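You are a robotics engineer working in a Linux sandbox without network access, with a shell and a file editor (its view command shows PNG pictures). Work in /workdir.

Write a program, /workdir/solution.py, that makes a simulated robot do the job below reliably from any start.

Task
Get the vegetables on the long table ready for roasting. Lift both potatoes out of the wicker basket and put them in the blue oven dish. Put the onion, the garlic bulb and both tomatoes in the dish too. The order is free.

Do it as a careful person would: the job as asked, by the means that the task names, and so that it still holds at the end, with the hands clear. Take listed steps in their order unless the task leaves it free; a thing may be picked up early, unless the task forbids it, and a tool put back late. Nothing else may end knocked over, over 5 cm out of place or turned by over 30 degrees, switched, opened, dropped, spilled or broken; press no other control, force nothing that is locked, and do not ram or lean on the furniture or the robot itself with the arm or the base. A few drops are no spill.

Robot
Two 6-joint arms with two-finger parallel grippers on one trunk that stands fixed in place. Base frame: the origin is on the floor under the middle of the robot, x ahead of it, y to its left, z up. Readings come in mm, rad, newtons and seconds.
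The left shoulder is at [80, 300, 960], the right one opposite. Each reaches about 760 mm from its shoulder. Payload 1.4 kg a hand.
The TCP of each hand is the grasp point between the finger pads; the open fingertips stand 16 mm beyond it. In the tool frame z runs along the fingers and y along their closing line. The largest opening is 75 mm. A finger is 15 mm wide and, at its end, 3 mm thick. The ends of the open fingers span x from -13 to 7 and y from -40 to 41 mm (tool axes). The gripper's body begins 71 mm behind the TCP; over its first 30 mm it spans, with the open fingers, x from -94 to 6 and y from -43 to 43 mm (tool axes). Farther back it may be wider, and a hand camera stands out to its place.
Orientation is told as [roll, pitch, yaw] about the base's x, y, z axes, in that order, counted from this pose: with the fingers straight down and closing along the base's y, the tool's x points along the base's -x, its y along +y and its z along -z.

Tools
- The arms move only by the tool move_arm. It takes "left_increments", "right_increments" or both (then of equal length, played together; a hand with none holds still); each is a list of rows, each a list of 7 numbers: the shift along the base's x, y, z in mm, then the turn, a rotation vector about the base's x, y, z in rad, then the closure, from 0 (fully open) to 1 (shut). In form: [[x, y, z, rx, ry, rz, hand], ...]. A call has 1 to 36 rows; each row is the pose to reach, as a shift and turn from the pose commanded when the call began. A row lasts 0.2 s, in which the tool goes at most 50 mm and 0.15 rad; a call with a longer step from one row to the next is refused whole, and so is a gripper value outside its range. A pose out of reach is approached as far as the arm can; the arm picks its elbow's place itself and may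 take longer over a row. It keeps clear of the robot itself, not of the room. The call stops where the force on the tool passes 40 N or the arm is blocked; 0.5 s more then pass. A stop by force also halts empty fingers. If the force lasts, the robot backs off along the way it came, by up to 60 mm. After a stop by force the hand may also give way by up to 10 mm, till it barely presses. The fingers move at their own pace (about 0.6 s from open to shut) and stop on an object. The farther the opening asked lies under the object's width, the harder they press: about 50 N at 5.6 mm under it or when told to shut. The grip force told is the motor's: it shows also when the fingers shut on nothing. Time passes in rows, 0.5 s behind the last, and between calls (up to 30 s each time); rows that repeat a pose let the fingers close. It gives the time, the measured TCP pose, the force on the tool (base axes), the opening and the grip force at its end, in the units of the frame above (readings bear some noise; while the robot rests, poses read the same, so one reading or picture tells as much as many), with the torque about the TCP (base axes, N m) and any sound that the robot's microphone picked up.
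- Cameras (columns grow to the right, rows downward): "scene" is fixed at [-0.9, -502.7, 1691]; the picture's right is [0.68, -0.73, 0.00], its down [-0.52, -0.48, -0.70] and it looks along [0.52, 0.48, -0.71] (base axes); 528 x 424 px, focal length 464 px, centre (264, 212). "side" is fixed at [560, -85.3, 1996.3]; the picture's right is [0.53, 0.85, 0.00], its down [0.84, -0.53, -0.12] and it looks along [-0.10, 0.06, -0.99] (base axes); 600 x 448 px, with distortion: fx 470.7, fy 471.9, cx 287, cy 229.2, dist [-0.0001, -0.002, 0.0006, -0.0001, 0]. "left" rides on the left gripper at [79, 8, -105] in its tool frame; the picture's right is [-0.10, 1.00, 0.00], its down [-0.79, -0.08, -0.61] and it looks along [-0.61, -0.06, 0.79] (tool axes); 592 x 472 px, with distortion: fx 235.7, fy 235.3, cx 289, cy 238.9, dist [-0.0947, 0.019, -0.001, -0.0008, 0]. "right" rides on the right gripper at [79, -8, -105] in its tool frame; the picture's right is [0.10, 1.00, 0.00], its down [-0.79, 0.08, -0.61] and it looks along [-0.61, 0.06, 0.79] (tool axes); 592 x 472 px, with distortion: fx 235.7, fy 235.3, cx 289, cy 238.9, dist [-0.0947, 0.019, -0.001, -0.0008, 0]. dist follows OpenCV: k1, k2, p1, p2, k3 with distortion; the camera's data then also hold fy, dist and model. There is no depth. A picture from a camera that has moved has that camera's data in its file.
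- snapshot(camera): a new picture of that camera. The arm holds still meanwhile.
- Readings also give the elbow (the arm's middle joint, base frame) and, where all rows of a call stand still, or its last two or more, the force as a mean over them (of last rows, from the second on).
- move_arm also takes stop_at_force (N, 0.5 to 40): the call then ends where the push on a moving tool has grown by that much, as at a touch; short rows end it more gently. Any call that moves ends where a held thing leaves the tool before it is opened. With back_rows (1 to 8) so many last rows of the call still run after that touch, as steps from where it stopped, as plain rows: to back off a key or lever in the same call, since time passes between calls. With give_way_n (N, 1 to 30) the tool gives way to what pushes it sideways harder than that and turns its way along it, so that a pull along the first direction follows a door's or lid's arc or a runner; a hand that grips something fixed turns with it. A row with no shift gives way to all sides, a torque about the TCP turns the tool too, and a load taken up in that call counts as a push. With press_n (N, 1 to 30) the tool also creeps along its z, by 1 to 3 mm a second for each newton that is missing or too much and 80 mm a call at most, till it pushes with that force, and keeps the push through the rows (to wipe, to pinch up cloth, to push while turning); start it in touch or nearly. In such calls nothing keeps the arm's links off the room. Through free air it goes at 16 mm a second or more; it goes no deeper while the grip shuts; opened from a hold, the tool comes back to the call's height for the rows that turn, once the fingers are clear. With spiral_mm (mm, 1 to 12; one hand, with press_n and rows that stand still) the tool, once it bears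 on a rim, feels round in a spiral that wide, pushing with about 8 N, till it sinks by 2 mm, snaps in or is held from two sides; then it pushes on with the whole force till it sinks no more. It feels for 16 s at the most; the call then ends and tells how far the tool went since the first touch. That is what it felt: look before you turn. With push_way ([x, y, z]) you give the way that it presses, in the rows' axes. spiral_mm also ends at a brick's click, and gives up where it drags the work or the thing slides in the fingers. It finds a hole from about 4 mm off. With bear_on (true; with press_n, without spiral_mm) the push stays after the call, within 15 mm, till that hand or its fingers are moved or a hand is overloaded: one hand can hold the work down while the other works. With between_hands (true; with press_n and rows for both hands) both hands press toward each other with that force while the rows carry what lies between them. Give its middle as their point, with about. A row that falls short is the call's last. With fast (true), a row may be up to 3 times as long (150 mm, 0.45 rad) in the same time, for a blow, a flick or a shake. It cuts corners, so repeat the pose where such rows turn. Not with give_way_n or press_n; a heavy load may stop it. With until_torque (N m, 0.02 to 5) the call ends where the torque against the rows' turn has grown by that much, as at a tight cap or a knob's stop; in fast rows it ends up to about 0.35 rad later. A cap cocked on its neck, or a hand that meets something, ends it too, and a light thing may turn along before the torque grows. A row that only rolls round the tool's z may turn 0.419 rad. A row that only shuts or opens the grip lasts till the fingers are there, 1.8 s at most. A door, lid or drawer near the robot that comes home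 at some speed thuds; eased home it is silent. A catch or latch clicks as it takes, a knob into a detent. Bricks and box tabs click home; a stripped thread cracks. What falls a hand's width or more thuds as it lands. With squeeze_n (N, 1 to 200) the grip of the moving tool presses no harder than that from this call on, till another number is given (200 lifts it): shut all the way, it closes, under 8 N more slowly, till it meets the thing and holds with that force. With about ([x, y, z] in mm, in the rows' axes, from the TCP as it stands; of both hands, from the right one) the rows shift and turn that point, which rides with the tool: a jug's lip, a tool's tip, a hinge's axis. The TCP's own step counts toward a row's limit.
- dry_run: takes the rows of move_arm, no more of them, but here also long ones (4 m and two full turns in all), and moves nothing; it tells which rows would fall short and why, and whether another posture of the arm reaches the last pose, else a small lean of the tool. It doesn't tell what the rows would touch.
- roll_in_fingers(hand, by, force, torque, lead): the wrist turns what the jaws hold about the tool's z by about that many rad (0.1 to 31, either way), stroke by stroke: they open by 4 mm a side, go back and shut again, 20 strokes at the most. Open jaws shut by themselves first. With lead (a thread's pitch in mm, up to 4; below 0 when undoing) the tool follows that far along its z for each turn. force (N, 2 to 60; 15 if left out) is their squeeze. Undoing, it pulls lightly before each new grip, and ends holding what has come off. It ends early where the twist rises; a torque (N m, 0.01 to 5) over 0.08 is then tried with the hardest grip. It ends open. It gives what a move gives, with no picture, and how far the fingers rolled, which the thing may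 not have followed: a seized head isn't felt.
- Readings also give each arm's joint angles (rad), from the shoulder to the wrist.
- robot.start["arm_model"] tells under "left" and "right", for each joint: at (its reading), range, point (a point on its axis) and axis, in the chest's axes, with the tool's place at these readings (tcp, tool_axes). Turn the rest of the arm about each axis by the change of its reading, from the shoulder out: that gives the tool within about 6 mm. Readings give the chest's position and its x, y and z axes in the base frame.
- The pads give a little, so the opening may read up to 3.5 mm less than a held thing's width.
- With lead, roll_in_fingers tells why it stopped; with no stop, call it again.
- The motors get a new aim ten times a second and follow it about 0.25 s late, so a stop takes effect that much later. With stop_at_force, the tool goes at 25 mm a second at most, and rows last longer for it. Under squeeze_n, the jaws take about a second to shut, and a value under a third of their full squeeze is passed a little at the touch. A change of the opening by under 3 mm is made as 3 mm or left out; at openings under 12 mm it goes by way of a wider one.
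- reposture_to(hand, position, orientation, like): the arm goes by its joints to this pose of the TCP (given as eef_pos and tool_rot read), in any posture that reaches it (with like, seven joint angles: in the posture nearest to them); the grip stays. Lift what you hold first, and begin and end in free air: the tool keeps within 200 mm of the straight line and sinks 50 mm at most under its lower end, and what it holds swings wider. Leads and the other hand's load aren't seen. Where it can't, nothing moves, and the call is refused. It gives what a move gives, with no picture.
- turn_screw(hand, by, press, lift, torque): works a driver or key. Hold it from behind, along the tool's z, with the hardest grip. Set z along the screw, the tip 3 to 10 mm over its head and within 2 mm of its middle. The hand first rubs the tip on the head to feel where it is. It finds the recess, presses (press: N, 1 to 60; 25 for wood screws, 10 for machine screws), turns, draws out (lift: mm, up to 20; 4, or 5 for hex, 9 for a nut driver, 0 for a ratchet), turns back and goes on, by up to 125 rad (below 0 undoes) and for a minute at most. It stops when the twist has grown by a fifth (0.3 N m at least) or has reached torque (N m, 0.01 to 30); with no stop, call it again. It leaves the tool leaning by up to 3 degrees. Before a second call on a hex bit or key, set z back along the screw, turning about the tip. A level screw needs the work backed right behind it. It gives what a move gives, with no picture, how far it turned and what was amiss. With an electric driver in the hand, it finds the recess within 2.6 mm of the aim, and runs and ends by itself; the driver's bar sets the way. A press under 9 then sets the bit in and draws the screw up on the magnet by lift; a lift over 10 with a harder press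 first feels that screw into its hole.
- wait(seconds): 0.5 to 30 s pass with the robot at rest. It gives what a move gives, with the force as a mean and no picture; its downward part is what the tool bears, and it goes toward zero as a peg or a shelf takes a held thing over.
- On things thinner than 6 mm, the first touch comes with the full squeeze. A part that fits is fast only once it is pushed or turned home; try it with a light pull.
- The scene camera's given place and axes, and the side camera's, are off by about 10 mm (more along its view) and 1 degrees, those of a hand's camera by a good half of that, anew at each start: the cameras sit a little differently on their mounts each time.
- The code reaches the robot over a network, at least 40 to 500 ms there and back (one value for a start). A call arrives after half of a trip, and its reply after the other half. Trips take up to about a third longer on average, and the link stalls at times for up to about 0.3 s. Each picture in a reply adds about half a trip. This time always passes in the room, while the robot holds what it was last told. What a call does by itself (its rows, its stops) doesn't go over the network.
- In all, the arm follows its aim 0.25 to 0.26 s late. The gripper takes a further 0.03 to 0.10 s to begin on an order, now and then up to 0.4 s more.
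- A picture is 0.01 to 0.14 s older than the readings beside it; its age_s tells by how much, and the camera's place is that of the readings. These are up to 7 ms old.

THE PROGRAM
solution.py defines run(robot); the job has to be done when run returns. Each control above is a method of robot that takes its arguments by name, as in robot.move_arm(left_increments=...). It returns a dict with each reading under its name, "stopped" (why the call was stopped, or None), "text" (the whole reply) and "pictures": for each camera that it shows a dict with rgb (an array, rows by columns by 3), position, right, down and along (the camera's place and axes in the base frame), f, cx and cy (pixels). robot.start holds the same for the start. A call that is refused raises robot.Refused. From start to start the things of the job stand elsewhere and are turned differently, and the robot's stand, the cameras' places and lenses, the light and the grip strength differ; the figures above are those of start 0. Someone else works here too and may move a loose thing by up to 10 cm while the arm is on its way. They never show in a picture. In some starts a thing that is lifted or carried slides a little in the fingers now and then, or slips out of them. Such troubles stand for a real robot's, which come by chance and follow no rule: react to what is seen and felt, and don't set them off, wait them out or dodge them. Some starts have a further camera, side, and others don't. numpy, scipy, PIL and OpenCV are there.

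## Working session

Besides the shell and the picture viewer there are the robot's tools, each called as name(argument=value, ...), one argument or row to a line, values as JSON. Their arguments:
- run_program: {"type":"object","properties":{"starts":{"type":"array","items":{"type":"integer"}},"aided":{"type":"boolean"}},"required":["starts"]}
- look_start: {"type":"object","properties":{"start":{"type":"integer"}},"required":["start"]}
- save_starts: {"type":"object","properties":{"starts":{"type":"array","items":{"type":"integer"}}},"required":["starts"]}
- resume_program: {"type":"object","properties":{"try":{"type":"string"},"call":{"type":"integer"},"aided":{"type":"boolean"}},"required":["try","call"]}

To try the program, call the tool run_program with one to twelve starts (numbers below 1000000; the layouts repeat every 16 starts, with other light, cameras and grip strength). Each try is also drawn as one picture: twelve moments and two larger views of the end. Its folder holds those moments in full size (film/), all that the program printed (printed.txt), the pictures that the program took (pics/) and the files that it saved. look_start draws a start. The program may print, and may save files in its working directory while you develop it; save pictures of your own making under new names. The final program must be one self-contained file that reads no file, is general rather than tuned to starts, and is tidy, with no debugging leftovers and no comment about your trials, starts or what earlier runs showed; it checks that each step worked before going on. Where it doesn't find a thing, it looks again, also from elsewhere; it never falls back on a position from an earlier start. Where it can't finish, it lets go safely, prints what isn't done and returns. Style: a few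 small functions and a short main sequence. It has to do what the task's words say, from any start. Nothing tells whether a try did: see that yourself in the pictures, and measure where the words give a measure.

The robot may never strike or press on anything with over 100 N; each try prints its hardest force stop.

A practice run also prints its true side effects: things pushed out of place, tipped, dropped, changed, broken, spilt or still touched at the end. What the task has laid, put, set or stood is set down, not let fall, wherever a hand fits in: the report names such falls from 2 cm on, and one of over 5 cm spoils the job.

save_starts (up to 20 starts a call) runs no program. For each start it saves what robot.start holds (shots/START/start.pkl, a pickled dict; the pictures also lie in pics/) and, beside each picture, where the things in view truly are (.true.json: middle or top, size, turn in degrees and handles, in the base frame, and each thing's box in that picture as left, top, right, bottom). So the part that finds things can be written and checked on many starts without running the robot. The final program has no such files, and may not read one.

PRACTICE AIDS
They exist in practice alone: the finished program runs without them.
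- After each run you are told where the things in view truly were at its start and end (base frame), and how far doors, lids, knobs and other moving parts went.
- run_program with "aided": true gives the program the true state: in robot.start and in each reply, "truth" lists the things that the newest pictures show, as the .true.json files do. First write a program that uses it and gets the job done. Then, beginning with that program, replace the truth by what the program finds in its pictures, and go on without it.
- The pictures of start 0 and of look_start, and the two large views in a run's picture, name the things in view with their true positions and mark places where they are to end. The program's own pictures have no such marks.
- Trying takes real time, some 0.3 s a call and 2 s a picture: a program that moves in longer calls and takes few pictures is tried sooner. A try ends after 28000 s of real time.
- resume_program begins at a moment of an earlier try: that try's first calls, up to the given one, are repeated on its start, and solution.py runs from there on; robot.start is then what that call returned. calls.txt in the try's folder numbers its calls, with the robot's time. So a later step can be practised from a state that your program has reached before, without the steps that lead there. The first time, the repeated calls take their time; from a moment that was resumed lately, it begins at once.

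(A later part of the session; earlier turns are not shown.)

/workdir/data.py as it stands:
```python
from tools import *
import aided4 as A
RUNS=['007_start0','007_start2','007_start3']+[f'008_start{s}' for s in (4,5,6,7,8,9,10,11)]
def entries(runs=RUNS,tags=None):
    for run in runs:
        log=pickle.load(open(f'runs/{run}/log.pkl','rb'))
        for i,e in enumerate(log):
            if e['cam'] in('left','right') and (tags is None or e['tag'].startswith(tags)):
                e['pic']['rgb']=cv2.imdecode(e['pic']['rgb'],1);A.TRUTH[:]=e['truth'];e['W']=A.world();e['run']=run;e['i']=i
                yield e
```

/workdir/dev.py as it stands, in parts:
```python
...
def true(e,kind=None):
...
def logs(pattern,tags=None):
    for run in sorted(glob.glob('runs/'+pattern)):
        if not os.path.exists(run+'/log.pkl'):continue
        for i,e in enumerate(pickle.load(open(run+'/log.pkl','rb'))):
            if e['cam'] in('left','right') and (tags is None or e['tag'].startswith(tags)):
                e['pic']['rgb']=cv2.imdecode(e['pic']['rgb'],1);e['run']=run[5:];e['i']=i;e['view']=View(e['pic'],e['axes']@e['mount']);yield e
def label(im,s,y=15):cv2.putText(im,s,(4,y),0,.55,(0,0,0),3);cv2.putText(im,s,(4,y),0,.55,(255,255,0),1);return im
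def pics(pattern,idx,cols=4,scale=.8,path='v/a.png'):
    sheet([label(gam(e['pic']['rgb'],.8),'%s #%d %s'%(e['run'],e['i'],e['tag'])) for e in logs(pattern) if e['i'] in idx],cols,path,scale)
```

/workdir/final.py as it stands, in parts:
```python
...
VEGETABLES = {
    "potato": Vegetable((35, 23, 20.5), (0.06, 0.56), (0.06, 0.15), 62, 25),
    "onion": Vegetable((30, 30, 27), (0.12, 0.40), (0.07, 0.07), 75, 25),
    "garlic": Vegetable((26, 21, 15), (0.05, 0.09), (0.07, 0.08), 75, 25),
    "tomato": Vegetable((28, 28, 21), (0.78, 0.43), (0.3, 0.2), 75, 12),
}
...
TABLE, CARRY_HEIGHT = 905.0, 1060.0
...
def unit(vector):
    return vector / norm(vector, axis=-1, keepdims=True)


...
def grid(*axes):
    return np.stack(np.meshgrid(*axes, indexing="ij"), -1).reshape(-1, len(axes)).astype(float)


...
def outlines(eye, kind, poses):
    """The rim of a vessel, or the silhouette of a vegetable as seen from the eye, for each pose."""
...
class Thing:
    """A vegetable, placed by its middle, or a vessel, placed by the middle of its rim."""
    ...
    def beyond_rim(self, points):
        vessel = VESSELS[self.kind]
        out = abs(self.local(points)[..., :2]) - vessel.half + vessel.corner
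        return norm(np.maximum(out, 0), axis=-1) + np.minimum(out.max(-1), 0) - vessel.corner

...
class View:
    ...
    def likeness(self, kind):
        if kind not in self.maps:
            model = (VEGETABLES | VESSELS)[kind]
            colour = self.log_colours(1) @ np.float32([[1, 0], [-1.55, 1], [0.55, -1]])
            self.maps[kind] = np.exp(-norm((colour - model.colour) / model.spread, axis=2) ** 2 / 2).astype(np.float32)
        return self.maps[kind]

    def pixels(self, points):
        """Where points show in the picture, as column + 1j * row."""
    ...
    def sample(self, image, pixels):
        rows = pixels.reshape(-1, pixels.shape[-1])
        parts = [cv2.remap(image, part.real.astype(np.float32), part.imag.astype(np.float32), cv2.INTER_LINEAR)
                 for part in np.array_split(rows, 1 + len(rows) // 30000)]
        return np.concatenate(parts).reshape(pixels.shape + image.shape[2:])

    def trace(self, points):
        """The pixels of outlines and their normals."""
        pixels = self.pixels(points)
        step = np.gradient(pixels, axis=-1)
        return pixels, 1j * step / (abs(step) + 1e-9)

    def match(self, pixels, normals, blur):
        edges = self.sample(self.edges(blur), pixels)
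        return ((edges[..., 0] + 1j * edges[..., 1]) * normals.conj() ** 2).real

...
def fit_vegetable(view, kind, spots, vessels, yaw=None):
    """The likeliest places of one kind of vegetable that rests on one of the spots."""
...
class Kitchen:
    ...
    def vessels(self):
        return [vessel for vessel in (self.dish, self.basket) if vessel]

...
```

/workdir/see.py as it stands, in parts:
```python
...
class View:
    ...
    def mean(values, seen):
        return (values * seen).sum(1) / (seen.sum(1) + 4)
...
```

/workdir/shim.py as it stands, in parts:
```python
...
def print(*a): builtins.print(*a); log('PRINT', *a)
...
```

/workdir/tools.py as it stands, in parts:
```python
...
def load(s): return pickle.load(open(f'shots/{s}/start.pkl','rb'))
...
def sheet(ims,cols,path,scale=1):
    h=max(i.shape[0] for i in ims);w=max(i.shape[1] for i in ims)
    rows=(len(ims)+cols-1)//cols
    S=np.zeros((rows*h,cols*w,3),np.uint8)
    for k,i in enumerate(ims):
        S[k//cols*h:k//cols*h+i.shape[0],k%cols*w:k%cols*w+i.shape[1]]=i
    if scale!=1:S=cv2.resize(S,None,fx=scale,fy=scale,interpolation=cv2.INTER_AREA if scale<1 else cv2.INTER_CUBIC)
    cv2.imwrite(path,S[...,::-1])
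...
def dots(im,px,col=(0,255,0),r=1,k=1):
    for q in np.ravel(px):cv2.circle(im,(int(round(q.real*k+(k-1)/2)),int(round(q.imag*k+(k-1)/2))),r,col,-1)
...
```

```bash
cd /workdir && python -c "
from dev import *
pics('011_start13',list(range(6,18)),4,.7)
"; cat runs/011_start13/log.txt | head -60
```

```text
     glide left [ 305.8  302.3 1060. ] err [ 0.   0.8 -1.3] rot [0.  0.3 0.2] F [2.2, -0.9, -1.6] w 74.9 t 2.5  
     glide right [ 303.2 -298.8 1060. ] err [ 0.  -0.1 -4. ] rot [-0.1  0.6  0.1] F [-0.3, -0.4, -1.9] w 74.9 t 5.1  
     glide left [ 480.  300. 1100.] err [-1.9  0.8  1.6] rot [ 0.3 -0.4  0.1] F [-7.1, 0.2, -5.3] w 74.9 t 7.7  
    look #0 None waited 1.7
     glide left [ 380.  300. 1150.] err [ 3.5  0.8 -2.2] rot [0.1 0.4 0.2] F [3.2, -0.7, 2.1] w 74.9 t 12.0  
    look #1 None waited 1.4
     glide right [ 480. -300. 1100.] err [ 0.  -0.5  3.6] rot [ 0.  -0.   0.2] F [-6.6, -1.3, -5.5] w 74.9 t 17.4  
    look #2 None waited 1.5
     glide right [ 380. -300. 1150.] err [ 3.4  0.5 -1.4] rot [0.1 0.  0.1] F [5.5, -0.3, 5.8] w 74.9 t 21.5  
    look #3 None waited 1.4
    look #4 locate dish waited 13.6
   find_vessel dish [517.7 -32.7 953.6] s0.87 err [-22.3  -2.7 -11.4] angles [87.7  1.6  0.1] (4.8s)
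    look #5 locate dish waited 10.8
   find_vessel dish [495.8 -38.6 953.9] s0.90 err [-44.2  -8.6 -11.1] angles [90.5 -2.9  0.3] (5.6s)
    look #6 locate basket waited 14.2
   find_vessel basket [ 723.5   -2.  1016.4] s0.61 err [163.5 328.   28.4] angles [-0.   0.2  1.3] (0.7s)
    look #7 locate basket waited 10.1
   find_vessel basket [ 549.6 -330.   977.3] s1.02 err [-10.4   0.  -10.7] angles [ 0.  -0.   4.3] (0.7s)
     glide left [ 436.3  442.2 1124.8] err [-1.8 -1.1  3.5] rot [ 0.7 -0.2 -0.5] F [-3.4, -2.8, -1.3] w 74.9 t 49.8  
    look #8 survey waited 1.6
     glide left [ 435.   310.7 1124.8] err [ 0.6  1.9 -2.2] rot [-0.2  0.4  0.3] F [4.4, 1.9, 4.2] w 74.9 t 54.4  
    look #9 survey waited 1.4
     glide left [ 443.3  178.  1124.8] err [-0.7  1.2  0.9] rot [-0.1 -0.1 -0.1] F [-3.6, 1.2, -1.7] w 74.9 t 58.9  
    look #10 survey waited 1.6
     glide left [ 380.  300. 1150.] err [ 1.9 -1.6 -1.8] rot [-0.3  0.2  0.1] F [2.8, -0.2, 4.6] w 74.9 t 65.1  
     glide right [ 464.2 -335.4 1124.8] err [ 0.7  0.1 -3.6] rot [-0.2  0.5  0.2] F [1.3, 0.0, -0.1] w 74.9 t 69.8  
    look #11 survey waited 1.6
     glide right [ 438.8 -493.  1124.8] err [-0.2  2.1  1.4] rot [-0.4 -0.2  0.3] F [0.4, 0.6, 0.5] w 74.9 t 74.4  
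    look #12 survey waited 1.5
     glide right [ 465.5 -314.1 1124.8] err [ -21.6 -152.3   -2.3] rot [-43.5  11.1 100.5] F [4.3, -2.6, 2.8] w 74.9 t 78.3  !! REACH
     glide right [ 465.5 -314.1 1124.8] err [ -22.9 -152.5   -3. ] rot [-43.6  11.  100.4] F [2.8, -1.9, 2.2] w 74.9 t 79.6  !! REACH
     glide right [ 465.5 -314.1 1124.8] err [ -23.7 -152.7   -3.3] rot [-43.2  11.  100.2] F [1.1, 0.4, -0.6] w 74.9 t 80.8  !! REACH
    look #13 survey waited 1.4
     glide right [ 380. -300. 1150.] err [ 0.5 -0.4  0.5] rot [ 0.9  0.9 -0.3] F [-2.6, -1.4, -5.2] w 74.9 t 88.5  
     glide left [ 434.7  207.6 1124.8] err [-0.3  0.7 -2. ] rot [-0.3  0.5  0.3] F [3.6, -1.7, 4.1] w 74.9 t 93.3  
    look #14 survey waited 1.4
     glide left [ 438.1  354.9 1124.8] err [-2.7 -0.6 -0.3] rot [ 0.2  0.3 -0.1] F [-1.6, 0.4, -1.5] w 74.9 t 97.8  
    look #15 survey waited 1.4
     glide left [ 380.  300. 1150.] err [ 1.5 -0.4 -1.7] rot [ 0.2  0.3 -0.4] F [5.8, -0.9, 5.3] w 74.9 t 104.0  
PRINT Not done; not seen in the dish: potato, potato, onion, garlic, tomato, tomato.
```

```bash
cd /workdir && sed -n 374,400p final.py; grep -c REACH runs/011*/log.txt; grep -h "find_vessel" runs/011*/log.txt | cut -c1-120 | awk '{print $2, $0}' | sort | cut -d' ' -f2- | head -120
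```

```text
    def peer(self, point, side=1):
        """A steep look at a point, with the wrist rolled so that the fingers stand beside it in the picture."""
        point, roll = np.r_[point[:2], TABLE + 25], side * self.sign
        axes = self.stances(point, grid(range(0, 60, 2), [-12 * roll], [105 * roll]))
        positions = point - axes @ (CAMERA + 335 * np.array([-0.34, 0, 0.94]))
        steepest = self.reaches(positions, axes, 10).argmax()
        self.opening = FULL_OPENING
        self.move(positions[steepest], axes[steepest], 30)
        return self.look()

    def calibrate(self):
        """Finds where the camera sits against the fingers, whose edges stay put while the background changes."""
        views = [View(self.robot.start["pictures"][self.side])]
        self.move(np.array([480.0, self.shoulder[1], 1100.0]), FINGERS_DOWN)
        views.append(self.look())
        self.park()
        view = self.look()
        view.maps = {blur: np.mean([each.edges(blur) for each in views + [view]], 0) for blur in (1, 2)}
        fingers = np.r_[polyline(FINGER_OUTLINE, 45), polyline(FINGER_OUTLINE[::-1] * (1, -1, 1), 45)]

        def outline(shifts):
            return self.position + (fingers - shifts[:, None]) @ self.axes.T

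        shifts = grid(np.arange(-18, 19, 1.5), np.arange(-18, 19, 1.5), range(-36, 37, 3)) @ view.axes @ self.axes
        best = view.match(*view.trace(outline(shifts)), 2).mean(1).argmax()
        self.mount = view.refine(outline, shifts[[best]], np.full(3, 10.0), (4, 3))[0]
runs/011_start13/log.txt:3
runs/011_start14/log.txt:3
runs/011_start15/log.txt:3
runs/011_start16/log.txt:3
runs/011_start17/log.txt:3
runs/011_start18/log.txt:3
runs/011_start19/log.txt:3
runs/011_start20/log.txt:3
runs/011_start21/log.txt:3
runs/011_start22/log.txt:3
runs/011_start25/log.txt:3
runs/011_start27/log.txt:3
   find_vessel basket [ 501.6 -278.6  999.5] s0.95 err [-8.4  1.4 11.5] angles [-0.  -0.5  2.8] (0.6s)
   find_vessel basket [ 510.5 -331.5  997. ] s1.00 err [ 0.5 -1.5  9. ] angles [ 0.1 -1.4  1.1] (0.6s)
   find_vessel basket [ 516.5 -331.6 1003.9] s1.03 err [ 6.5 -1.6 15.9] angles [ 0.   1.  -1.4] (0.6s)
   find_vessel basket [ 549.6 -330.   977.3] s1.02 err [-10.4   0.  -10.7] angles [ 0.  -0.   4.3] (0.7s)
   find_vessel basket [ 553.4 -379.7  981.8] s1.09 err [-6.6  0.3 -6.2] angles [-0.  -1.9  4. ] (0.7s)
   find_vessel basket [ 555.1 -348.2  991.9] s0.95 err [ -4.9 -18.2   3.9] angles [-0.  -1.4  1.9] (0.6s)
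   find_vessel basket [ 556.2 -337.2  993. ] s1.02 err [-3.8 -7.2  5. ] angles [-0.   1.4  1. ] (0.6s)
   find_vessel basket [ 562.6 -289.6  994.4] s0.96 err [ 2.6 -9.6  6.4] angles [-0.   0.3  0.4] (0.7s)
   find_vessel basket [ 601.1 -379.5  988.1] s0.98 err [-8.9  0.5  0.1] angles [-0.   0.1  2.5] (0.6s)
   find_vessel basket [ 602.  -377.5  986.5] s0.99 err [-8.   2.5 -1.5] angles [-0.   0.5  2.6] (0.6s)
   find_vessel basket [ 603.5 -375.6  990.9] s0.97 err [-6.5  4.4  2.9] angles [-0.   3.3  1.1] (0.7s)
   find_vessel basket [ 613.4 -269.8 1016.1] s0.95 err [ 3.4 10.2 28.1] angles [-0.  -0.3 -2.3] (0.7s)
   find_vessel basket [ 619.8  292.6 1029.8] s0.58 err [  9.8 672.6  41.8] angles [ 0.  -0.9 -0.1] (0.6s)
   find_vessel basket [ 723.5   -2.  1016.4] s0.61 err [163.5 328.   28.4] angles [-0.   0.2  1.3] (0.7s)
   find_vessel basket [462.5  74.4 997. ] s0.48 err [-47.5 404.4   9. ] angles [ 0.1  0.7 -0.9] (0.6s)
   find_vessel basket [470.9 125.9 996.8] s0.53 err [-89.1 405.9   8.8] angles [0.  3.4 3. ] (0.6s)
   find_vessel basket [516.7  58.6 959.5] s0.53 err [-43.3 388.6 -28.5] angles [-0.  -1.9  0.4] (0.6s)
   find_vessel basket [526.3  21.3 973.9] s0.54 err [-33.7 401.3 -14.1] angles [-0.  -2.3 -2.1] (0.6s)
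   find_vessel basket [545.6  60.3 989.9] s0.53 err [-14.4 390.3   1.9] angles [-0.  -3.9 -4.2] (0.7s)
   find_vessel basket [548.1  17.5 953.8] s0.55 err [-61.9 397.5 -34.2] angles [ 0.   0.7 -0.1] (0.6s)
   find_vessel basket [560.7 -35.1 999.4] s0.51 err [-49.3 244.9  11.4] angles [-0.   3.7  1.9] (0.7s)
   find_vessel basket [562.4  20.4 977.8] s0.54 err [-47.6 400.4 -10.2] angles [ 0.1 -3.2 -0.1] (0.6s)
   find_vessel basket [667.   45.4 984.4] s0.59 err [157.  325.4  -3.6] angles [ 0.  -2.7  7. ] (0.7s)
   find_vessel basket [690.2   6.1 952.9] s0.60 err [180.2 336.1 -35.1] angles [-0.   0.8  5.4] (0.5s)
   find_vessel dish [475.6  20.6 956.8] s0.87 err [-14.4   0.6  -8.2] angles [92.4 -1.4  0.4] (5.1s)
   find_vessel dish [483.2 -32.5 957.6] s0.96 err [-6.8 -2.5 -7.4] angles [91.9 -1.9  0.1] (4.4s)
   find_vessel dish [490.9 -34.3 977.6] s0.97 err [ 0.9 -4.3 12.6] angles [89.8 -1.1 -2. ] (4.9s)
   find_vessel dish [495.8 -38.6 953.9] s0.90 err [-44.2  -8.6 -11.1] angles [90.5 -2.9  0.3] (5.6s)
   find_vessel dish [498.4 -27.5 956.2] s0.80 err [ 8.4  2.5 -8.8] angles [91.8  0.4  1.5] (4.8s)
   find_vessel dish [500.2  24.8 971.4] s0.92 err [10.2  4.8  6.4] angles [91.5  0.  -0.2] (4.8s)
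   find_vessel dish [503.5  40.1 958.3] s0.90 err [-36.5  20.1  -6.7] angles [91.6  4.9 -0.7] (5.0s)
   find_vessel dish [505.3 -27.  961.9] s0.89 err [15.3  3.  -3.1] angles [91.5  0.9 -1.1] (4.9s)
   find_vessel dish [517.7 -32.7 953.6] s0.87 err [-22.3  -2.7 -11.4] angles [87.7  1.6  0.1] (4.8s)
   find_vessel dish [524.8 -83.7 944.1] s1.05 err [-15.2  -3.7 -20.9] angles [91.  -1.9  2. ] (4.7s)
   find_vessel dish [530.9 -26.2 947. ] s0.98 err [ -9.1   3.8 -18. ] angles [91.1  0.9  2.3] (4.7s)
   find_vessel dish [543.8 -68.8 959.2] s0.90 err [ 3.8 11.2 -5.8] angles [91.5  2.  -0.9] (4.7s)
   find_vessel dish [544.5 -38.2 969.8] s1.01 err [ 4.5 -8.2  4.8] angles [87.  -0.2  0.3] (4.3s)
   find_vessel dish [544.7   9.6 966.8] s0.95 err [  4.7 -10.4   1.8] angles [88.1 -1.1 -0. ] (5.2s)
   find_vessel dish [547.  -50.2 951.8] s1.03 err [  7.  -20.2 -13.2] angles [86.7 -2.8  0.9] (4.2s)
   find_vessel dish [562.1 -71.5 933.5] s0.93 err [-27.9   8.5 -31.5] angles [87.3  4.6  0.5] (5.5s)
   find_vessel dish [563.1 -23.1 985.3] s1.01 err [23.1  6.9 20.3] angles [94.8 -1.7 -1.4] (4.4s)
   find_vessel dish [574.1  28.3 978.1] s0.96 err [-15.9   8.3  13.1] angles [94.2 -0.8 -3.5] (5.7s)
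   find_vessel dish [582.6 -78.7 956.7] s1.06 err [-7.4  1.3 -8.3] angles [89.6 -0.2  0.9] (4.9s)
   find_vessel dish [584.3 -80.6 955.1] s1.03 err [-5.7 -0.6 -9.9] angles [89.6 -0.2  0.7] (4.6s)
   find_vessel dish [585.7 -78.2 971.9] s0.95 err [-4.3  1.8  6.9] angles [89.4  1.7 -3.6] (4.4s)
   find_vessel dish [586.1 -72.2 961.1] s0.98 err [-3.9  7.8 -3.9] angles [91.3  0.9  0.3] (4.9s)
   find_vessel dish [590.5  10.9 967.2] s1.08 err [ 0.5 -9.1  2.2] angles [92.9 -4.2  2.5] (5.0s)
   find_vessel dish [592.8 -76.  976.9] s1.00 err [ 2.8  4.  11.9] angles [87.4  2.4 -0.5] (5.8s)
```

View /workdir/v/a.png

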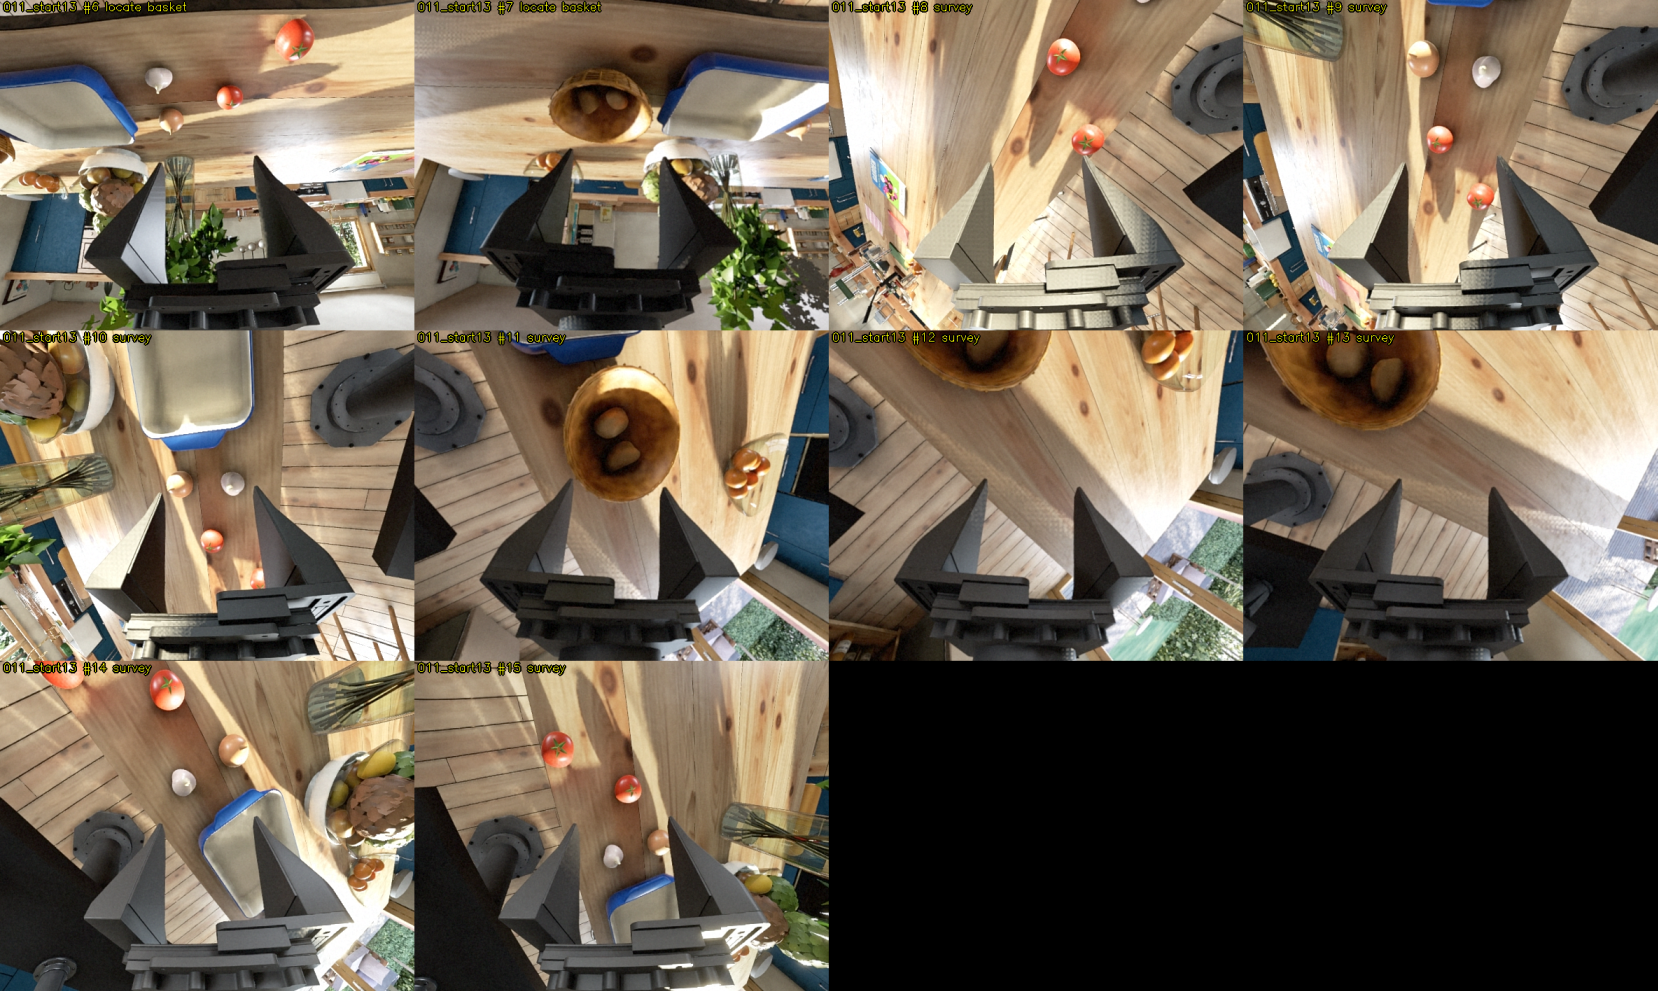

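```bash
cd /workdir && cat > t31.py <<'E'
from dev import *
import sys,time
from multiprocessing import Pool
def one(run):
    out=[]
    for e in logs(run,'survey'):
        vs,point,due,side=e['args'];vessels=[Thing(k,p) for k,p in vs];v=e['view']
        if e['i']==13:continue
        if vessels[1].beyond_rim(np.r_[point[:2],TABLE])<0:continue
        sh=np.array([60,300*(1 if e['cam']=='left' else -1),960.])
        spots = np.r_[point[:2], TABLE] + grid(range(-190, 191, 6), range(-190, 191, 6), (-20, 0, 20))
        spots = spots[norm(spots - sh, axis=1) < 720]
        spots = spots[np.all([vessel.beyond_rim(spots) > 10 for vessel in vessels], 0)]
        T=[t for t in true(e) if t.kind in VEGETABLES]
        for k in VEGETABLES:
            fits=fit_vegetable(v,k,spots,vessels)
            fits.sort(key=lambda t:-t.score);kept=[]
            for f in fits:
                if all(norm((f.centre-o.centre)[:2])>25 for o in kept):kept.append(f)
            for f in kept[:5]:
                px=v.pixels(f.centre)
                n=min(T,key=lambda t:norm(np.cross(t.centre-f.centre,unit(f.centre-v.eye))),default=None)
                d=norm(np.cross(n.centre-f.centre,unit(f.centre-v.eye))) if n else 999
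                pts=outlines(v.eye,k,f.pose[None]);p,nn=v.trace(pts);m=p.mean(1,keepdims=True)
                edge=v.match(p,nn,1).mean();cin=np.mean([v.sample(v.likeness(k),m+s*(p-m)).mean() for s in(.35,.75)]);cout=v.sample(v.likeness(k),m+1.3*(p-m)).mean()
                out.append(dict(run=e['run'],i=e['i'],k=k,on=n.kind if d<32 else None,s=f.score,px=px,pose=f.pose,edge=edge,cin=cin,cout=cout,err=f.centre-n.centre if n else None))
    return out
if __name__=='__main__':
    runs=[r[5:] for r in sorted(glob.glob('runs/011*'))]
    R=sum(Pool(2).map(one,runs),[]);pickle.dump(R,open('t31.pkl','wb'))
E
time OMP_NUM_THREADS=1 python t31.py; python -c "
from tools import *
s=load(0);print([(j['at'],j['range']) for j in s['arm_model']['left']['joints']] if 'joints' in s['arm_model']['left'] else s['arm_model']['left'])"
```

```text
{'at': [0.00541, 0.1398, 0.0, 2.06647, 0.93497, 1.57638, -0.00454], 'range': [[-2.58309, 3.01942], [-1.53589, 2.05949], [0.0, 0.0], [0.03491, 3.05433], [-1.53589, 1.53589], [0.03491, 3.10669], [-2.05949, 2.05949]], 'point': [[60.0, 300.0, -40.9], [80.0, 299.9, 0.0], [80.0, 299.9, 0.0], [116.8, 299.7, 261.4], [349.6, 298.4, 164.3], [389.1, 298.2, 90.3], [349.6, 298.6, 55.0]], 'axis': [[0.0, 0.0, -1.0], [0.0054, 1.0, 0.0], [0.0, 0.0, 0.0], [0.0054, 1.0, 0.0], [0.0054, 1.0, 0.0], [1.0, -0.0054, 0.0003], [-0.0003, -0.0057, 1.0]], 'slides': [False, False, False, False, False, False, False], 'tcp': [305.7, 299.8, -76.0], 'tool_axes': [[-1.0, 0.0099, -0.0003], [0.0099, 0.9999, 0.0057], [0.0003, 0.0057, -1.0]]}
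real	4m32.821s
user	7m29.096s
sys	1m11.704s
```

```bash
cd /workdir && cat > t32.py <<'E'
from dev import *
R=pickle.load(open('t31.pkl','rb'))
for k in VEGETABLES:
    for name,sel in (('true',lambda r:r['on']==k),('otherveg',lambda r:r['on'] not in(None,k)),('bg',lambda r:r['on'] is None)):
        for reg,f in(('upper',lambda r:r['px'].imag<235),('lower',lambda r:r['px'].imag>=235)):
            S=[r for r in R if r['k']==k and sel(r) and f(r)]
            if not S:continue
            s=np.array([r['s'] for r in S])
            print(k,name,reg,len(S),'s',np.percentile(s,[0,2,10,50,90,98,100]),'cin',np.percentile([r['cin'] for r in S],[0,10,50,90,100]))
print()
for r in sorted([r for r in R if r['on'] is None],key=lambda r:-r['s'])[:40]:print(r['run'],r['i'],r['k'],'%.2f edge %.2f cin %.2f cout %.2f'%(r['s'],r['edge'],r['cin'],r['cout']),np.round(r['px']),r['pose'][:3].round())
print()
for r in sorted([r for r in R if r['on']==r['k']],key=lambda r:r['s'])[:40]:print(r['run'],r['i'],r['k'],'%.2f edge %.2f cin %.2f cout %.2f'%(r['s'],r['edge'],r['cin'],r['cout']),np.round(r['px']),r['err'].round())
E
python t32.py
```

```text
potato otherveg upper 132 s [0.44 0.45 0.49 0.56 0.63 0.72 0.82] cin [0.   0.02 0.07 0.24 0.35]
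potato otherveg lower 36 s [0.46 0.48 0.5  0.59 0.67 0.71 0.78] cin [0.   0.01 0.04 0.17 0.18]
potato bg upper 133 s [0.39 0.42 0.45 0.5  0.58 0.61 0.65] cin [0.   0.09 0.34 0.62 0.73]
potato bg lower 59 s [0.43 0.43 0.45 0.5  0.57 0.6  0.64] cin [0.   0.   0.04 0.39 0.71]
onion true upper 40 s [0.52 0.59 0.68 0.85 1.07 1.11 1.14] cin [0.18 0.26 0.39 0.46 0.52]
onion true lower 5 s [0.53 0.54 0.56 0.64 0.81 0.81 0.81] cin [0.17 0.17 0.28 0.52 0.52]
onion otherveg upper 89 s [0.4  0.44 0.52 0.76 0.87 0.92 0.97] cin [0.   0.   0.01 0.05 0.13]
onion otherveg lower 28 s [0.41 0.43 0.47 0.67 0.77 0.82 0.83] cin [0.   0.   0.02 0.08 0.08]
onion bg upper 163 s [0.32 0.34 0.38 0.46 0.57 0.69 0.84] cin [0.   0.26 0.6  0.87 0.97]
onion bg lower 35 s [0.34 0.35 0.36 0.44 0.53 0.58 0.61] cin [0.   0.   0.22 0.81 0.91]
garlic true upper 36 s [0.83 0.88 0.98 1.16 1.24 1.28 1.28] cin [0.28 0.56 0.78 0.82 0.83]
garlic true lower 18 s [0.85 0.86 0.92 1.19 1.3  1.35 1.36] cin [0.2  0.71 0.76 0.85 0.88]
garlic otherveg upper 123 s [0.49 0.5  0.56 0.67 0.75 0.82 0.84] cin [0.   0.02 0.08 0.16 0.5 ]
garlic otherveg lower 21 s [0.5  0.52 0.56 0.63 0.75 0.78 0.8 ] cin [0.   0.   0.09 0.2  0.92]
garlic bg upper 51 s [0.39 0.42 0.45 0.52 0.58 0.63 0.78] cin [0.   0.   0.09 0.61 0.97]
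garlic bg lower 111 s [0.43 0.45 0.49 0.56 0.64 0.69 0.75] cin [0.   0.28 0.71 0.91 0.97]
tomato true upper 75 s [0.34 0.41 0.77 0.97 1.07 1.11 1.12] cin [0.12 0.33 0.43 0.52 0.56]
tomato true lower 21 s [0.48 0.56 0.7  0.85 1.02 1.09 1.12] cin [0.2  0.21 0.38 0.53 0.72]
tomato otherveg upper 100 s [0.4  0.43 0.51 0.77 0.96 1.06 1.08] cin [0.   0.01 0.04 0.07 0.11]
tomato otherveg lower 22 s [0.4  0.43 0.48 0.63 0.81 0.95 0.99] cin [0.   0.01 0.02 0.08 0.1 ]
tomato bg upper 88 s [0.28 0.29 0.32 0.39 0.47 0.53 0.79] cin [0.   0.02 0.06 0.17 0.51]
tomato bg lower 54 s [0.28 0.31 0.32 0.38 0.46 0.5  0.52] cin [0.01 0.01 0.02 0.05 0.27]

011_start21 14 onion 0.84 edge 0.79 cin 0.35 cout 0.41 (317+82j) [623. 274. 905.]
011_start20 10 onion 0.79 edge 0.48 cin 0.94 cout 0.33 (321+228j) [489. 235. 907.]
011_start21 14 tomato 0.79 edge 0.76 cin 0.07 cout 0.05 (318+82j) [610. 274. 927.]
011_start21 14 garlic 0.78 edge 0.74 cin 0.12 cout 0.02 (225+35j) [527. 368. 940.]
011_start21 12 garlic 0.75 edge 0.51 cin 0.95 cout 0.67 (295+270j) [ 434. -653.  933.]
011_start21 12 garlic 0.74 edge 0.50 cin 0.96 cout 0.70 (297+270j) [ 439. -684.  897.]
011_start20 9 onion 0.70 edge 0.41 cin 0.97 cout 0.48 (324+114j) [487. 222. 916.]
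011_start20 14 onion 0.69 edge 0.40 cin 0.96 cout 0.46 (262+173j) [483. 217. 932.]
011_start19 12 garlic 0.69 edge 0.54 cin 0.64 cout 0.52 (241+315j) [ 329. -661.  934.]
011_start18 10 onion 0.68 edge 0.40 cin 0.95 cout 0.50 (293+187j) [533. 175. 907.]
011_start17 14 garlic 0.68 edge 0.53 cin 0.50 cout 0.26 (254+314j) [330.  29. 895.]
011_start16 10 onion 0.67 edge 0.39 cin 0.87 cout 0.31 (262+154j) [548. 121. 951.]
011_start14 12 garlic 0.67 edge 0.44 cin 0.95 cout 0.77 (257+296j) [ 366. -681.  896.]
011_start13 12 garlic 0.66 edge 0.44 cin 0.90 cout 0.68 (236+271j) [ 372. -597.  917.]
011_start14 8 garlic 0.66 edge 0.44 cin 0.83 cout 0.56 (334+297j) [357. 619. 897.]
011_start14 10 potato 0.65 edge 0.49 cin 0.51 cout 0.23 (224+150j) [651.  94. 905.]
011_start13 10 onion 0.65 edge 0.37 cin 0.90 cout 0.41 (298+188j) [528. 169. 910.]
011_start19 10 onion 0.65 edge 0.36 cin 0.94 cout 0.44 (330+178j) [475. 172. 912.]
011_start13 12 garlic 0.65 edge 0.43 cin 0.97 cout 0.84 (253+285j) [ 371. -648.  897.]
011_start18 12 garlic 0.65 edge 0.42 cin 0.90 cout 0.68 (251+292j) [ 355. -659.  917.]
011_start13 8 potato 0.64 edge 0.44 cin 0.60 cout 0.18 (249+236j) [532. 586. 945.]
011_start15 12 garlic 0.64 edge 0.42 cin 0.79 cout 0.48 (219+255j) [ 366. -566.  898.]
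011_start20 12 garlic 0.64 edge 0.56 cin 0.46 cout 0.55 (239+302j) [ 328. -649.  916.]
011_start13 9 garlic 0.64 edge 0.48 cin 0.67 cout 0.55 (357+322j) [377. 491. 936.]
011_start14 12 garlic 0.64 edge 0.45 cin 0.83 cout 0.71 (242+284j) [ 364. -641.  898.]
011_start22 10 onion 0.64 edge 0.35 cin 0.88 cout 0.35 (270+148j) [544. 125. 951.]
011_start22 12 garlic 0.63 edge 0.54 cin 0.46 cout 0.44 (240+225j) [ 417. -560.  897.]
011_start18 12 garlic 0.63 edge 0.48 cin 0.69 cout 0.58 (237+278j) [ 354. -632.  900.]
011_start15 8 garlic 0.63 edge 0.46 cin 0.72 cout 0.57 (339+289j) [361. 574. 944.]
011_start25 14 garlic 0.63 edge 0.49 cin 0.59 cout 0.48 (268+301j) [367.  26. 895.]
011_start21 14 onion 0.63 edge 0.36 cin 0.80 cout 0.23 (294+140j) [537. 229. 934.]
011_start18 12 garlic 0.63 edge 0.43 cin 0.86 cout 0.75 (263+300j) [ 358. -689.  919.]
011_start25 12 garlic 0.63 edge 0.42 cin 0.89 cout 0.76 (274+311j) [ 362. -716.  917.]
011_start22 8 potato 0.63 edge 0.38 cin 0.72 cout 0.23 (239+191j) [587. 567. 905.]
011_start14 12 garlic 0.62 edge 0.43 cin 0.78 cout 0.58 (228+272j) [ 364. -606.  900.]
011_start27 12 garlic 0.62 edge 0.50 cin 0.65 cout 0.70 (273+325j) [ 339. -710.  946.]
011_start14 14 garlic 0.62 edge 0.54 cin 0.37 cout 0.35 (247+275j) [374.  97. 900.]
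011_start25 9 onion 0.62 edge 0.39 cin 0.71 cout 0.27 (311+108j) [496. 226. 954.]
011_start15 12 garlic 0.61 edge 0.43 cin 0.73 cout 0.57 (250+289j) [ 360. -651.  894.]
011_start20 15 onion 0.61 edge 0.34 cin 0.91 cout 0.43 (284+257j) [485. 250. 931.]

011_start19 8 tomato 0.34 edge 0.24 cin 0.35 cout 0.17 (327+159j) [-19.  22. -19.]
011_start18 8 tomato 0.39 edge 0.27 cin 0.40 cout 0.23 (302+129j) [  0. -20.  18.]
011_start15 8 tomato 0.42 edge 0.30 cin 0.39 cout 0.19 (340+71j) [-23.  22.  -3.]
011_start14 8 tomato 0.43 edge 0.37 cin 0.34 cout 0.36 (334+87j) [ 10. -17.  15.]
011_start25 8 tomato 0.44 edge 0.30 cin 0.45 cout 0.11 (285+85j) [-34.  -7.  16.]
011_start22 14 tomato 0.44 edge 0.42 cin 0.12 cout 0.11 (302-2j) [ 35.   5. -22.]
011_start20 8 tomato 0.48 edge 0.40 cin 0.20 cout 0.06 (341+242j) [  1.  16. -23.]
011_start22 9 tomato 0.51 edge 0.41 cin 0.31 cout 0.10 (296+219j) [ -3. -17.  13.]
011_start18 10 onion 0.52 edge 0.44 cin 0.38 cout 0.32 (254+228j) [ 15.  16. -24.]
011_start14 15 onion 0.53 edge 0.51 cin 0.17 cout 0.22 (361+274j) [-10.  26.  27.]
011_start20 10 onion 0.59 edge 0.59 cin 0.17 cout 0.37 (311+279j) [ 14.  20. -25.]
011_start27 9 onion 0.61 edge 0.51 cin 0.48 cout 0.42 (214+47j) [ 32. -11. -20.]
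011_start27 10 onion 0.62 edge 0.56 cin 0.36 cout 0.37 (211+195j) [ 49.  -3. -21.]
011_start14 10 onion 0.62 edge 0.58 cin 0.38 cout 0.51 (250+199j) [ 13.   9. -20.]
011_start13 15 onion 0.64 edge 0.51 cin 0.51 cout 0.29 (351+259j) [-17.   2.   1.]
011_start27 10 onion 0.69 edge 0.62 cin 0.35 cout 0.37 (214+193j) [  2. -10.  21.]
011_start20 9 tomato 0.69 edge 0.56 cin 0.34 cout 0.05 (335+312j) [ 1. -3.  7.]
011_start13 9 tomato 0.70 edge 0.61 cin 0.23 cout 0.04 (337+280j) [ 8. -6.  1.]
011_start16 10 onion 0.70 edge 0.62 cin 0.42 cout 0.40 (222+192j) [-7. -3.  2.]
011_start21 9 onion 0.71 edge 0.65 cin 0.36 cout 0.37 (224+118j) [ -8. -12.  -3.]
011_start19 10 onion 0.71 edge 0.65 cin 0.32 cout 0.34 (286+215j) [-12.  -3.   1.]
011_start20 9 tomato 0.71 edge 0.62 cin 0.35 cout 0.18 (284+277j) [ 2.  4. -1.]
011_start22 10 onion 0.72 edge 0.67 cin 0.39 cout 0.52 (226+183j) [-8. -7. -1.]
011_start14 10 onion 0.73 edge 0.68 cin 0.37 cout 0.49 (251+197j) [-12.   1.  12.]
011_start17 10 onion 0.74 edge 0.67 cin 0.18 cout 0.05 (283+219j) [ 0. -3.  2.]
011_start25 9 tomato 0.76 edge 0.62 cin 0.43 cout 0.10 (245+202j) [ -5.  -3. -11.]
011_start22 10 tomato 0.78 edge 0.66 cin 0.36 cout 0.12 (259+285j) [  6. -10.  12.]
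011_start15 10 onion 0.78 edge 0.71 cin 0.39 cout 0.45 (261+217j) [-10.  -0. -17.]
011_start18 10 onion 0.78 edge 0.67 cin 0.40 cout 0.29 (256+225j) [-8.  3.  2.]
011_start15 9 tomato 0.78 edge 0.68 cin 0.32 cout 0.11 (300+257j) [-9. -8. -7.]
011_start25 15 tomato 0.78 edge 0.62 cin 0.49 cout 0.10 (337+149j) [-1. 10. -5.]
011_start13 10 onion 0.79 edge 0.71 cin 0.33 cout 0.29 (256+219j) [ -7. -13.   0.]
011_start15 14 onion 0.79 edge 0.78 cin 0.35 cout 0.60 (317+113j) [-11.  14.  -4.]
011_start16 9 tomato 0.79 edge 0.64 cin 0.46 cout 0.13 (238+210j) [-1. -5. -1.]
011_start18 9 tomato 0.80 edge 0.68 cin 0.39 cout 0.15 (279+251j) [-10.  -5.  11.]
011_start14 10 tomato 0.80 edge 0.70 cin 0.38 cout 0.34 (321+242j) [ 16.  17. -28.]
011_start15 10 tomato 0.80 edge 0.65 cin 0.43 cout 0.12 (300+269j) [-12.  -6.  -1.]
011_start17 15 onion 0.80 edge 0.70 cin 0.28 cout 0.05 (336+254j) [ 6. 10.  8.]
011_start25 8 tomato 0.80 edge 0.65 cin 0.48 cout 0.12 (279+85j) [ -3.  -2. -24.]
011_start19 15 onion 0.81 edge 0.67 cin 0.52 cout 0.25 (326+249j) [-1. 13.  3.]
```

```bash
cd /workdir && cat > t33.py <<'E'
from dev import *
R=pickle.load(open('t31.pkl','rb'))
E={(e['run'],e['i']):e for e in logs('011*','survey')}
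def crop(r,n=45):
    e=E[r['run'],r['i']];v=e['view'];im=cv2.copyMakeBorder(e['pic']['rgb'],n+50,n+50,n+50,n+50,0);x,y=int(r['px'].real),int(r['px'].imag)
    c=cv2.resize(im[y+50:y+50+2*n,x+50:x+50+2*n],None,fx=2,fy=2,interpolation=cv2.INTER_CUBIC)
    dots(c,v.pixels(outlines(v.eye,r['k'],r['pose'][None]))[0,::2]-(x-n)-1j*(y-n),k=2)
    return label(label(c,'%s %.2f'%(r['k'],r['s'])),'%s #%d'%(r['run'][9:],r['i']),175)
A=sorted([r for r in R if r['on'] is None and r['px'].imag<235],key=lambda r:-r['s'])[:20]
B=sorted([r for r in R if r['on']==r['k'] and r['px'].imag<235],key=lambda r:r['s'])[:30]
sheet([crop(r) for r in A+B],10,'v/a.png')
E
python t33.py
```

```text
(no output)
```

View /workdir/v/a.png

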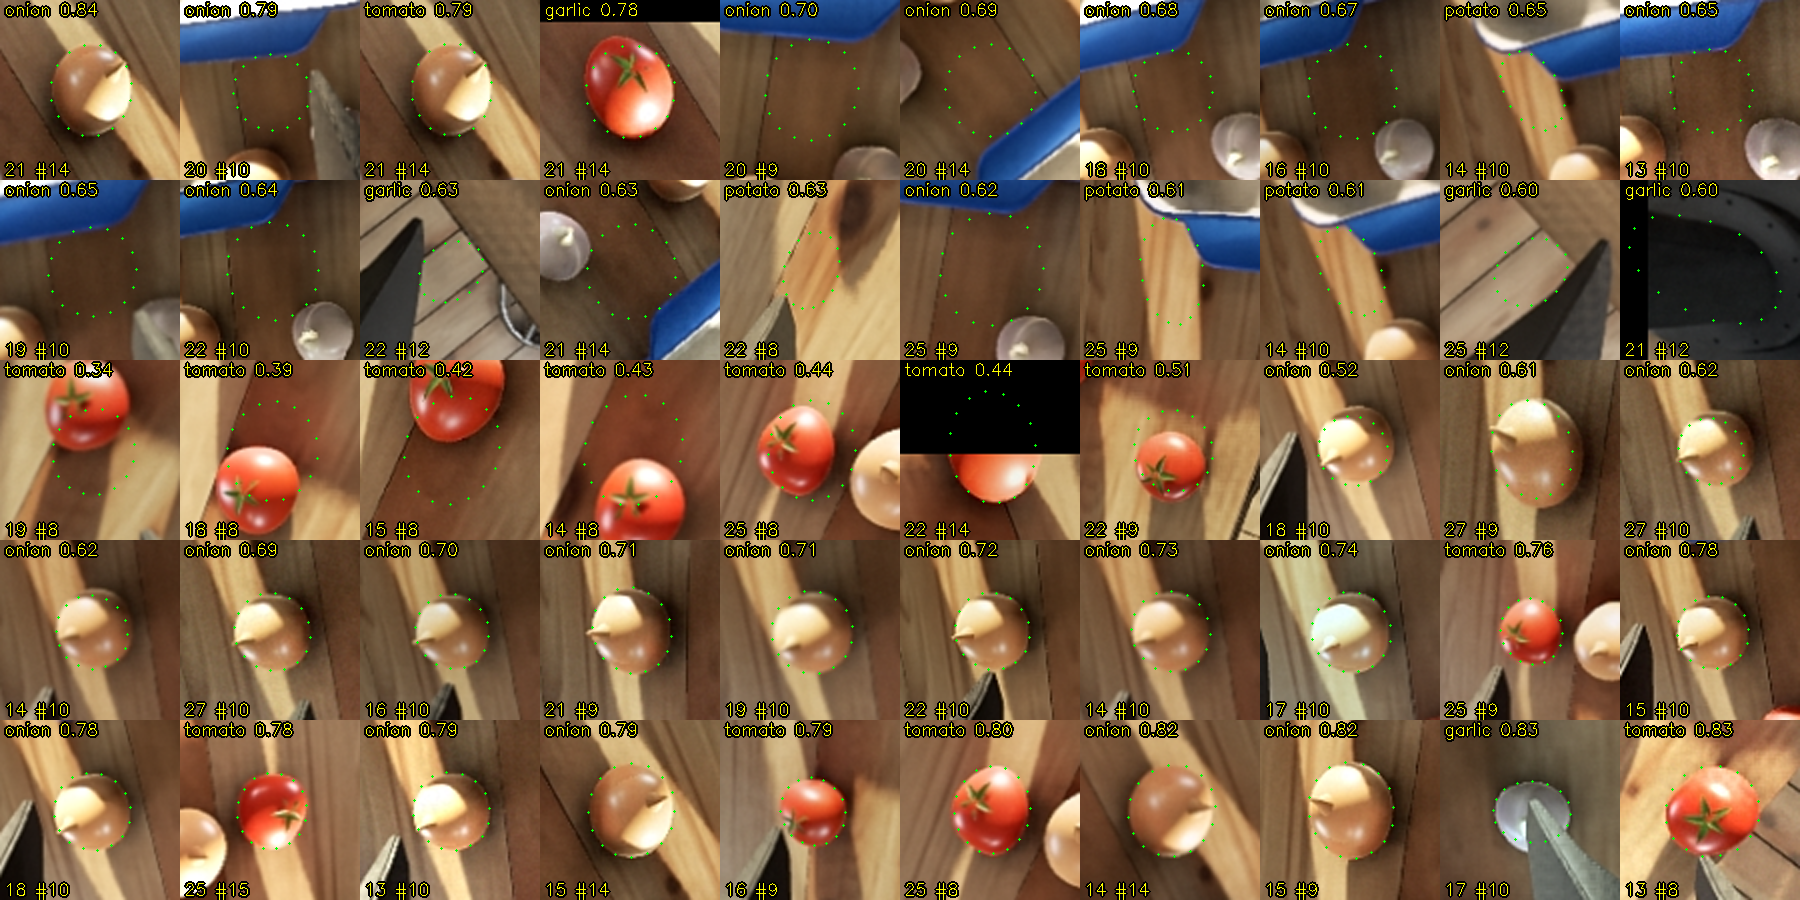

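```bash
cd /workdir && cat > t34.py <<'E'
from dev import *
R=pickle.load(open('t31.pkl','rb'))
R=[r for r in R if r['px'].imag<260 and r['px'].imag>25 and not(r['run'].endswith('21') and r['i']==14)]
# keep best true fit per object
T=[r for r in R if r['on']==r['k'] and r['edge']>.45]
for name,f in (('old',lambda r:r['s']),('cap.3',lambda r:r['edge']+min(r['cin'],.3)-.2*r['cout']),('cap.3 noout',lambda r:r['edge']+min(r['cin'],.3)),('cap.25x1.2',lambda r:r['edge']+1.2*min(r['cin'],.25)-.1*r['cout'])):
    print(name)
    for k in VEGETABLES:
        t=[f(r) for r in T if r['k']==k];b=[f(r) for r in R if r['k']==k and r['on'] is None];o=[f(r) for r in R if r['k']==k and r['on'] not in(None,k)]
        print('  ',k,'true',np.percentile(t,[0,5,20,50]) if t else None,'bg',np.percentile(b,[50,90,98,100]),'other',np.percentile(o,[50,90,100]))
E
python t34.py; ls runs/008_start4; sed -n 1,40p t27.py
```

```text
old
   potato true None bg [0.5  0.58 0.61 0.65] other [0.56 0.63 0.82]
   onion true [0.61 0.62 0.73 0.85] bg [0.46 0.56 0.68 0.79] other [0.75 0.87 0.97]
   garlic true [0.83 0.91 1.08 1.17] bg [0.52 0.58 0.62 0.64] other [0.66 0.75 0.84]
   tomato true [0.76 0.8  0.89 0.97] bg [0.38 0.46 0.49 0.52] other [0.77 0.96 1.08]
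cap.3
   potato true None bg [0.61 0.68 0.73 0.75] other [0.61 0.74 0.94]
   onion true [0.73 0.78 0.87 0.98] bg [0.52 0.6  0.64 0.71] other [0.76 0.87 1.  ]
   garlic true [0.87 1.   1.12 1.17] bg [0.56 0.69 0.75 0.76] other [0.71 0.82 0.96]
   tomato true [0.9  0.93 1.04 1.11] bg [0.42 0.53 0.58 0.6 ] other [0.79 0.97 1.13]
cap.3 noout
   potato true None bg [0.64 0.72 0.77 0.79] other [0.65 0.78 0.96]
   onion true [0.81 0.85 0.95 1.08] bg [0.58 0.66 0.7  0.78] other [0.82 0.94 1.03]
   garlic true [0.9  1.02 1.13 1.17] bg [0.62 0.75 0.83 0.84] other [0.71 0.82 0.97]
   tomato true [0.92 0.96 1.06 1.13] bg [0.43 0.54 0.63 0.64] other [0.8  0.99 1.15]
cap.25x1.2
   potato true None bg [0.64 0.73 0.76 0.77] other [0.64 0.8  1.  ]
   onion true [0.77 0.82 0.92 1.04] bg [0.55 0.64 0.69 0.74] other [0.79 0.91 1.03]
   garlic true [0.89 1.01 1.13 1.17] bg [0.59 0.75 0.79 0.82] other [0.72 0.84 0.99]
   tomato true [0.91 0.96 1.05 1.12] bg [0.43 0.56 0.61 0.62] other [0.8  0.99 1.15]
calls.txt
film
film.png
log.pkl
pics
printed.txt
solution.py
from data import *
import final as F,time
from final import *
np.set_printoptions(precision=2,suppress=True,linewidth=200)
S={}
for e in entries(RUNS[3:],tags=('pick',)):
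    st,k=e['tag'].split();v=View(e['pic'],e['axes']@e['mount'])
    t=min([t for t in e['W'] if t.kind==k],key=lambda t:norm((t.centre-e['pos'])[:2]))
    K=Kitchen.__new__(Kitchen);K.dish=K.basket=None
    for x in e['W']:
        if x.kind in VESSELS:setattr(K,x.kind,Thing(x.kind,np.r_[x.centre,x.yaw,0,0,1]))
    span=dict(pick0=48,pick1=28,pick2=20)[st];tt=Thing(k,np.r_[t.centre,t.yaw,0,0,1])
    if k=='potato' and st=='pick2':continue
    if st!='pick0' and last[0]==k and norm(last[1]-tt.centre)<60:tt.pose[:3]=last[1]
    arm=type('A',(),dict(position=e['pos'],axes=e['axes'],look=staticmethod(lambda:v)))
    f=F.fit_vegetable;got=[]
    F.fit_vegetable=lambda *a:(got.extend(f(*a)),got)[1]
    t0=time.time();before=tt.centre;ok=track(K,arm,tt,span);F.fit_vegetable=f;last=(k,tt.centre)
    S.setdefault((st,k),[]).append((max(g.score for g in got),*(tt.centre-t.centre),ok,time.time()-t0,norm(tt.centre-before)))
for key,d in sorted(S.items()):
    d=np.array(d);print(key,len(d),'score',np.sort(d[:,0])[[0,1,2,len(d)//2]],'mean',d[:,1:].mean(0),'sd',d[:,1:4].std(0),'max',abs(d[:,[1,2,3,6]]).max(0))
```

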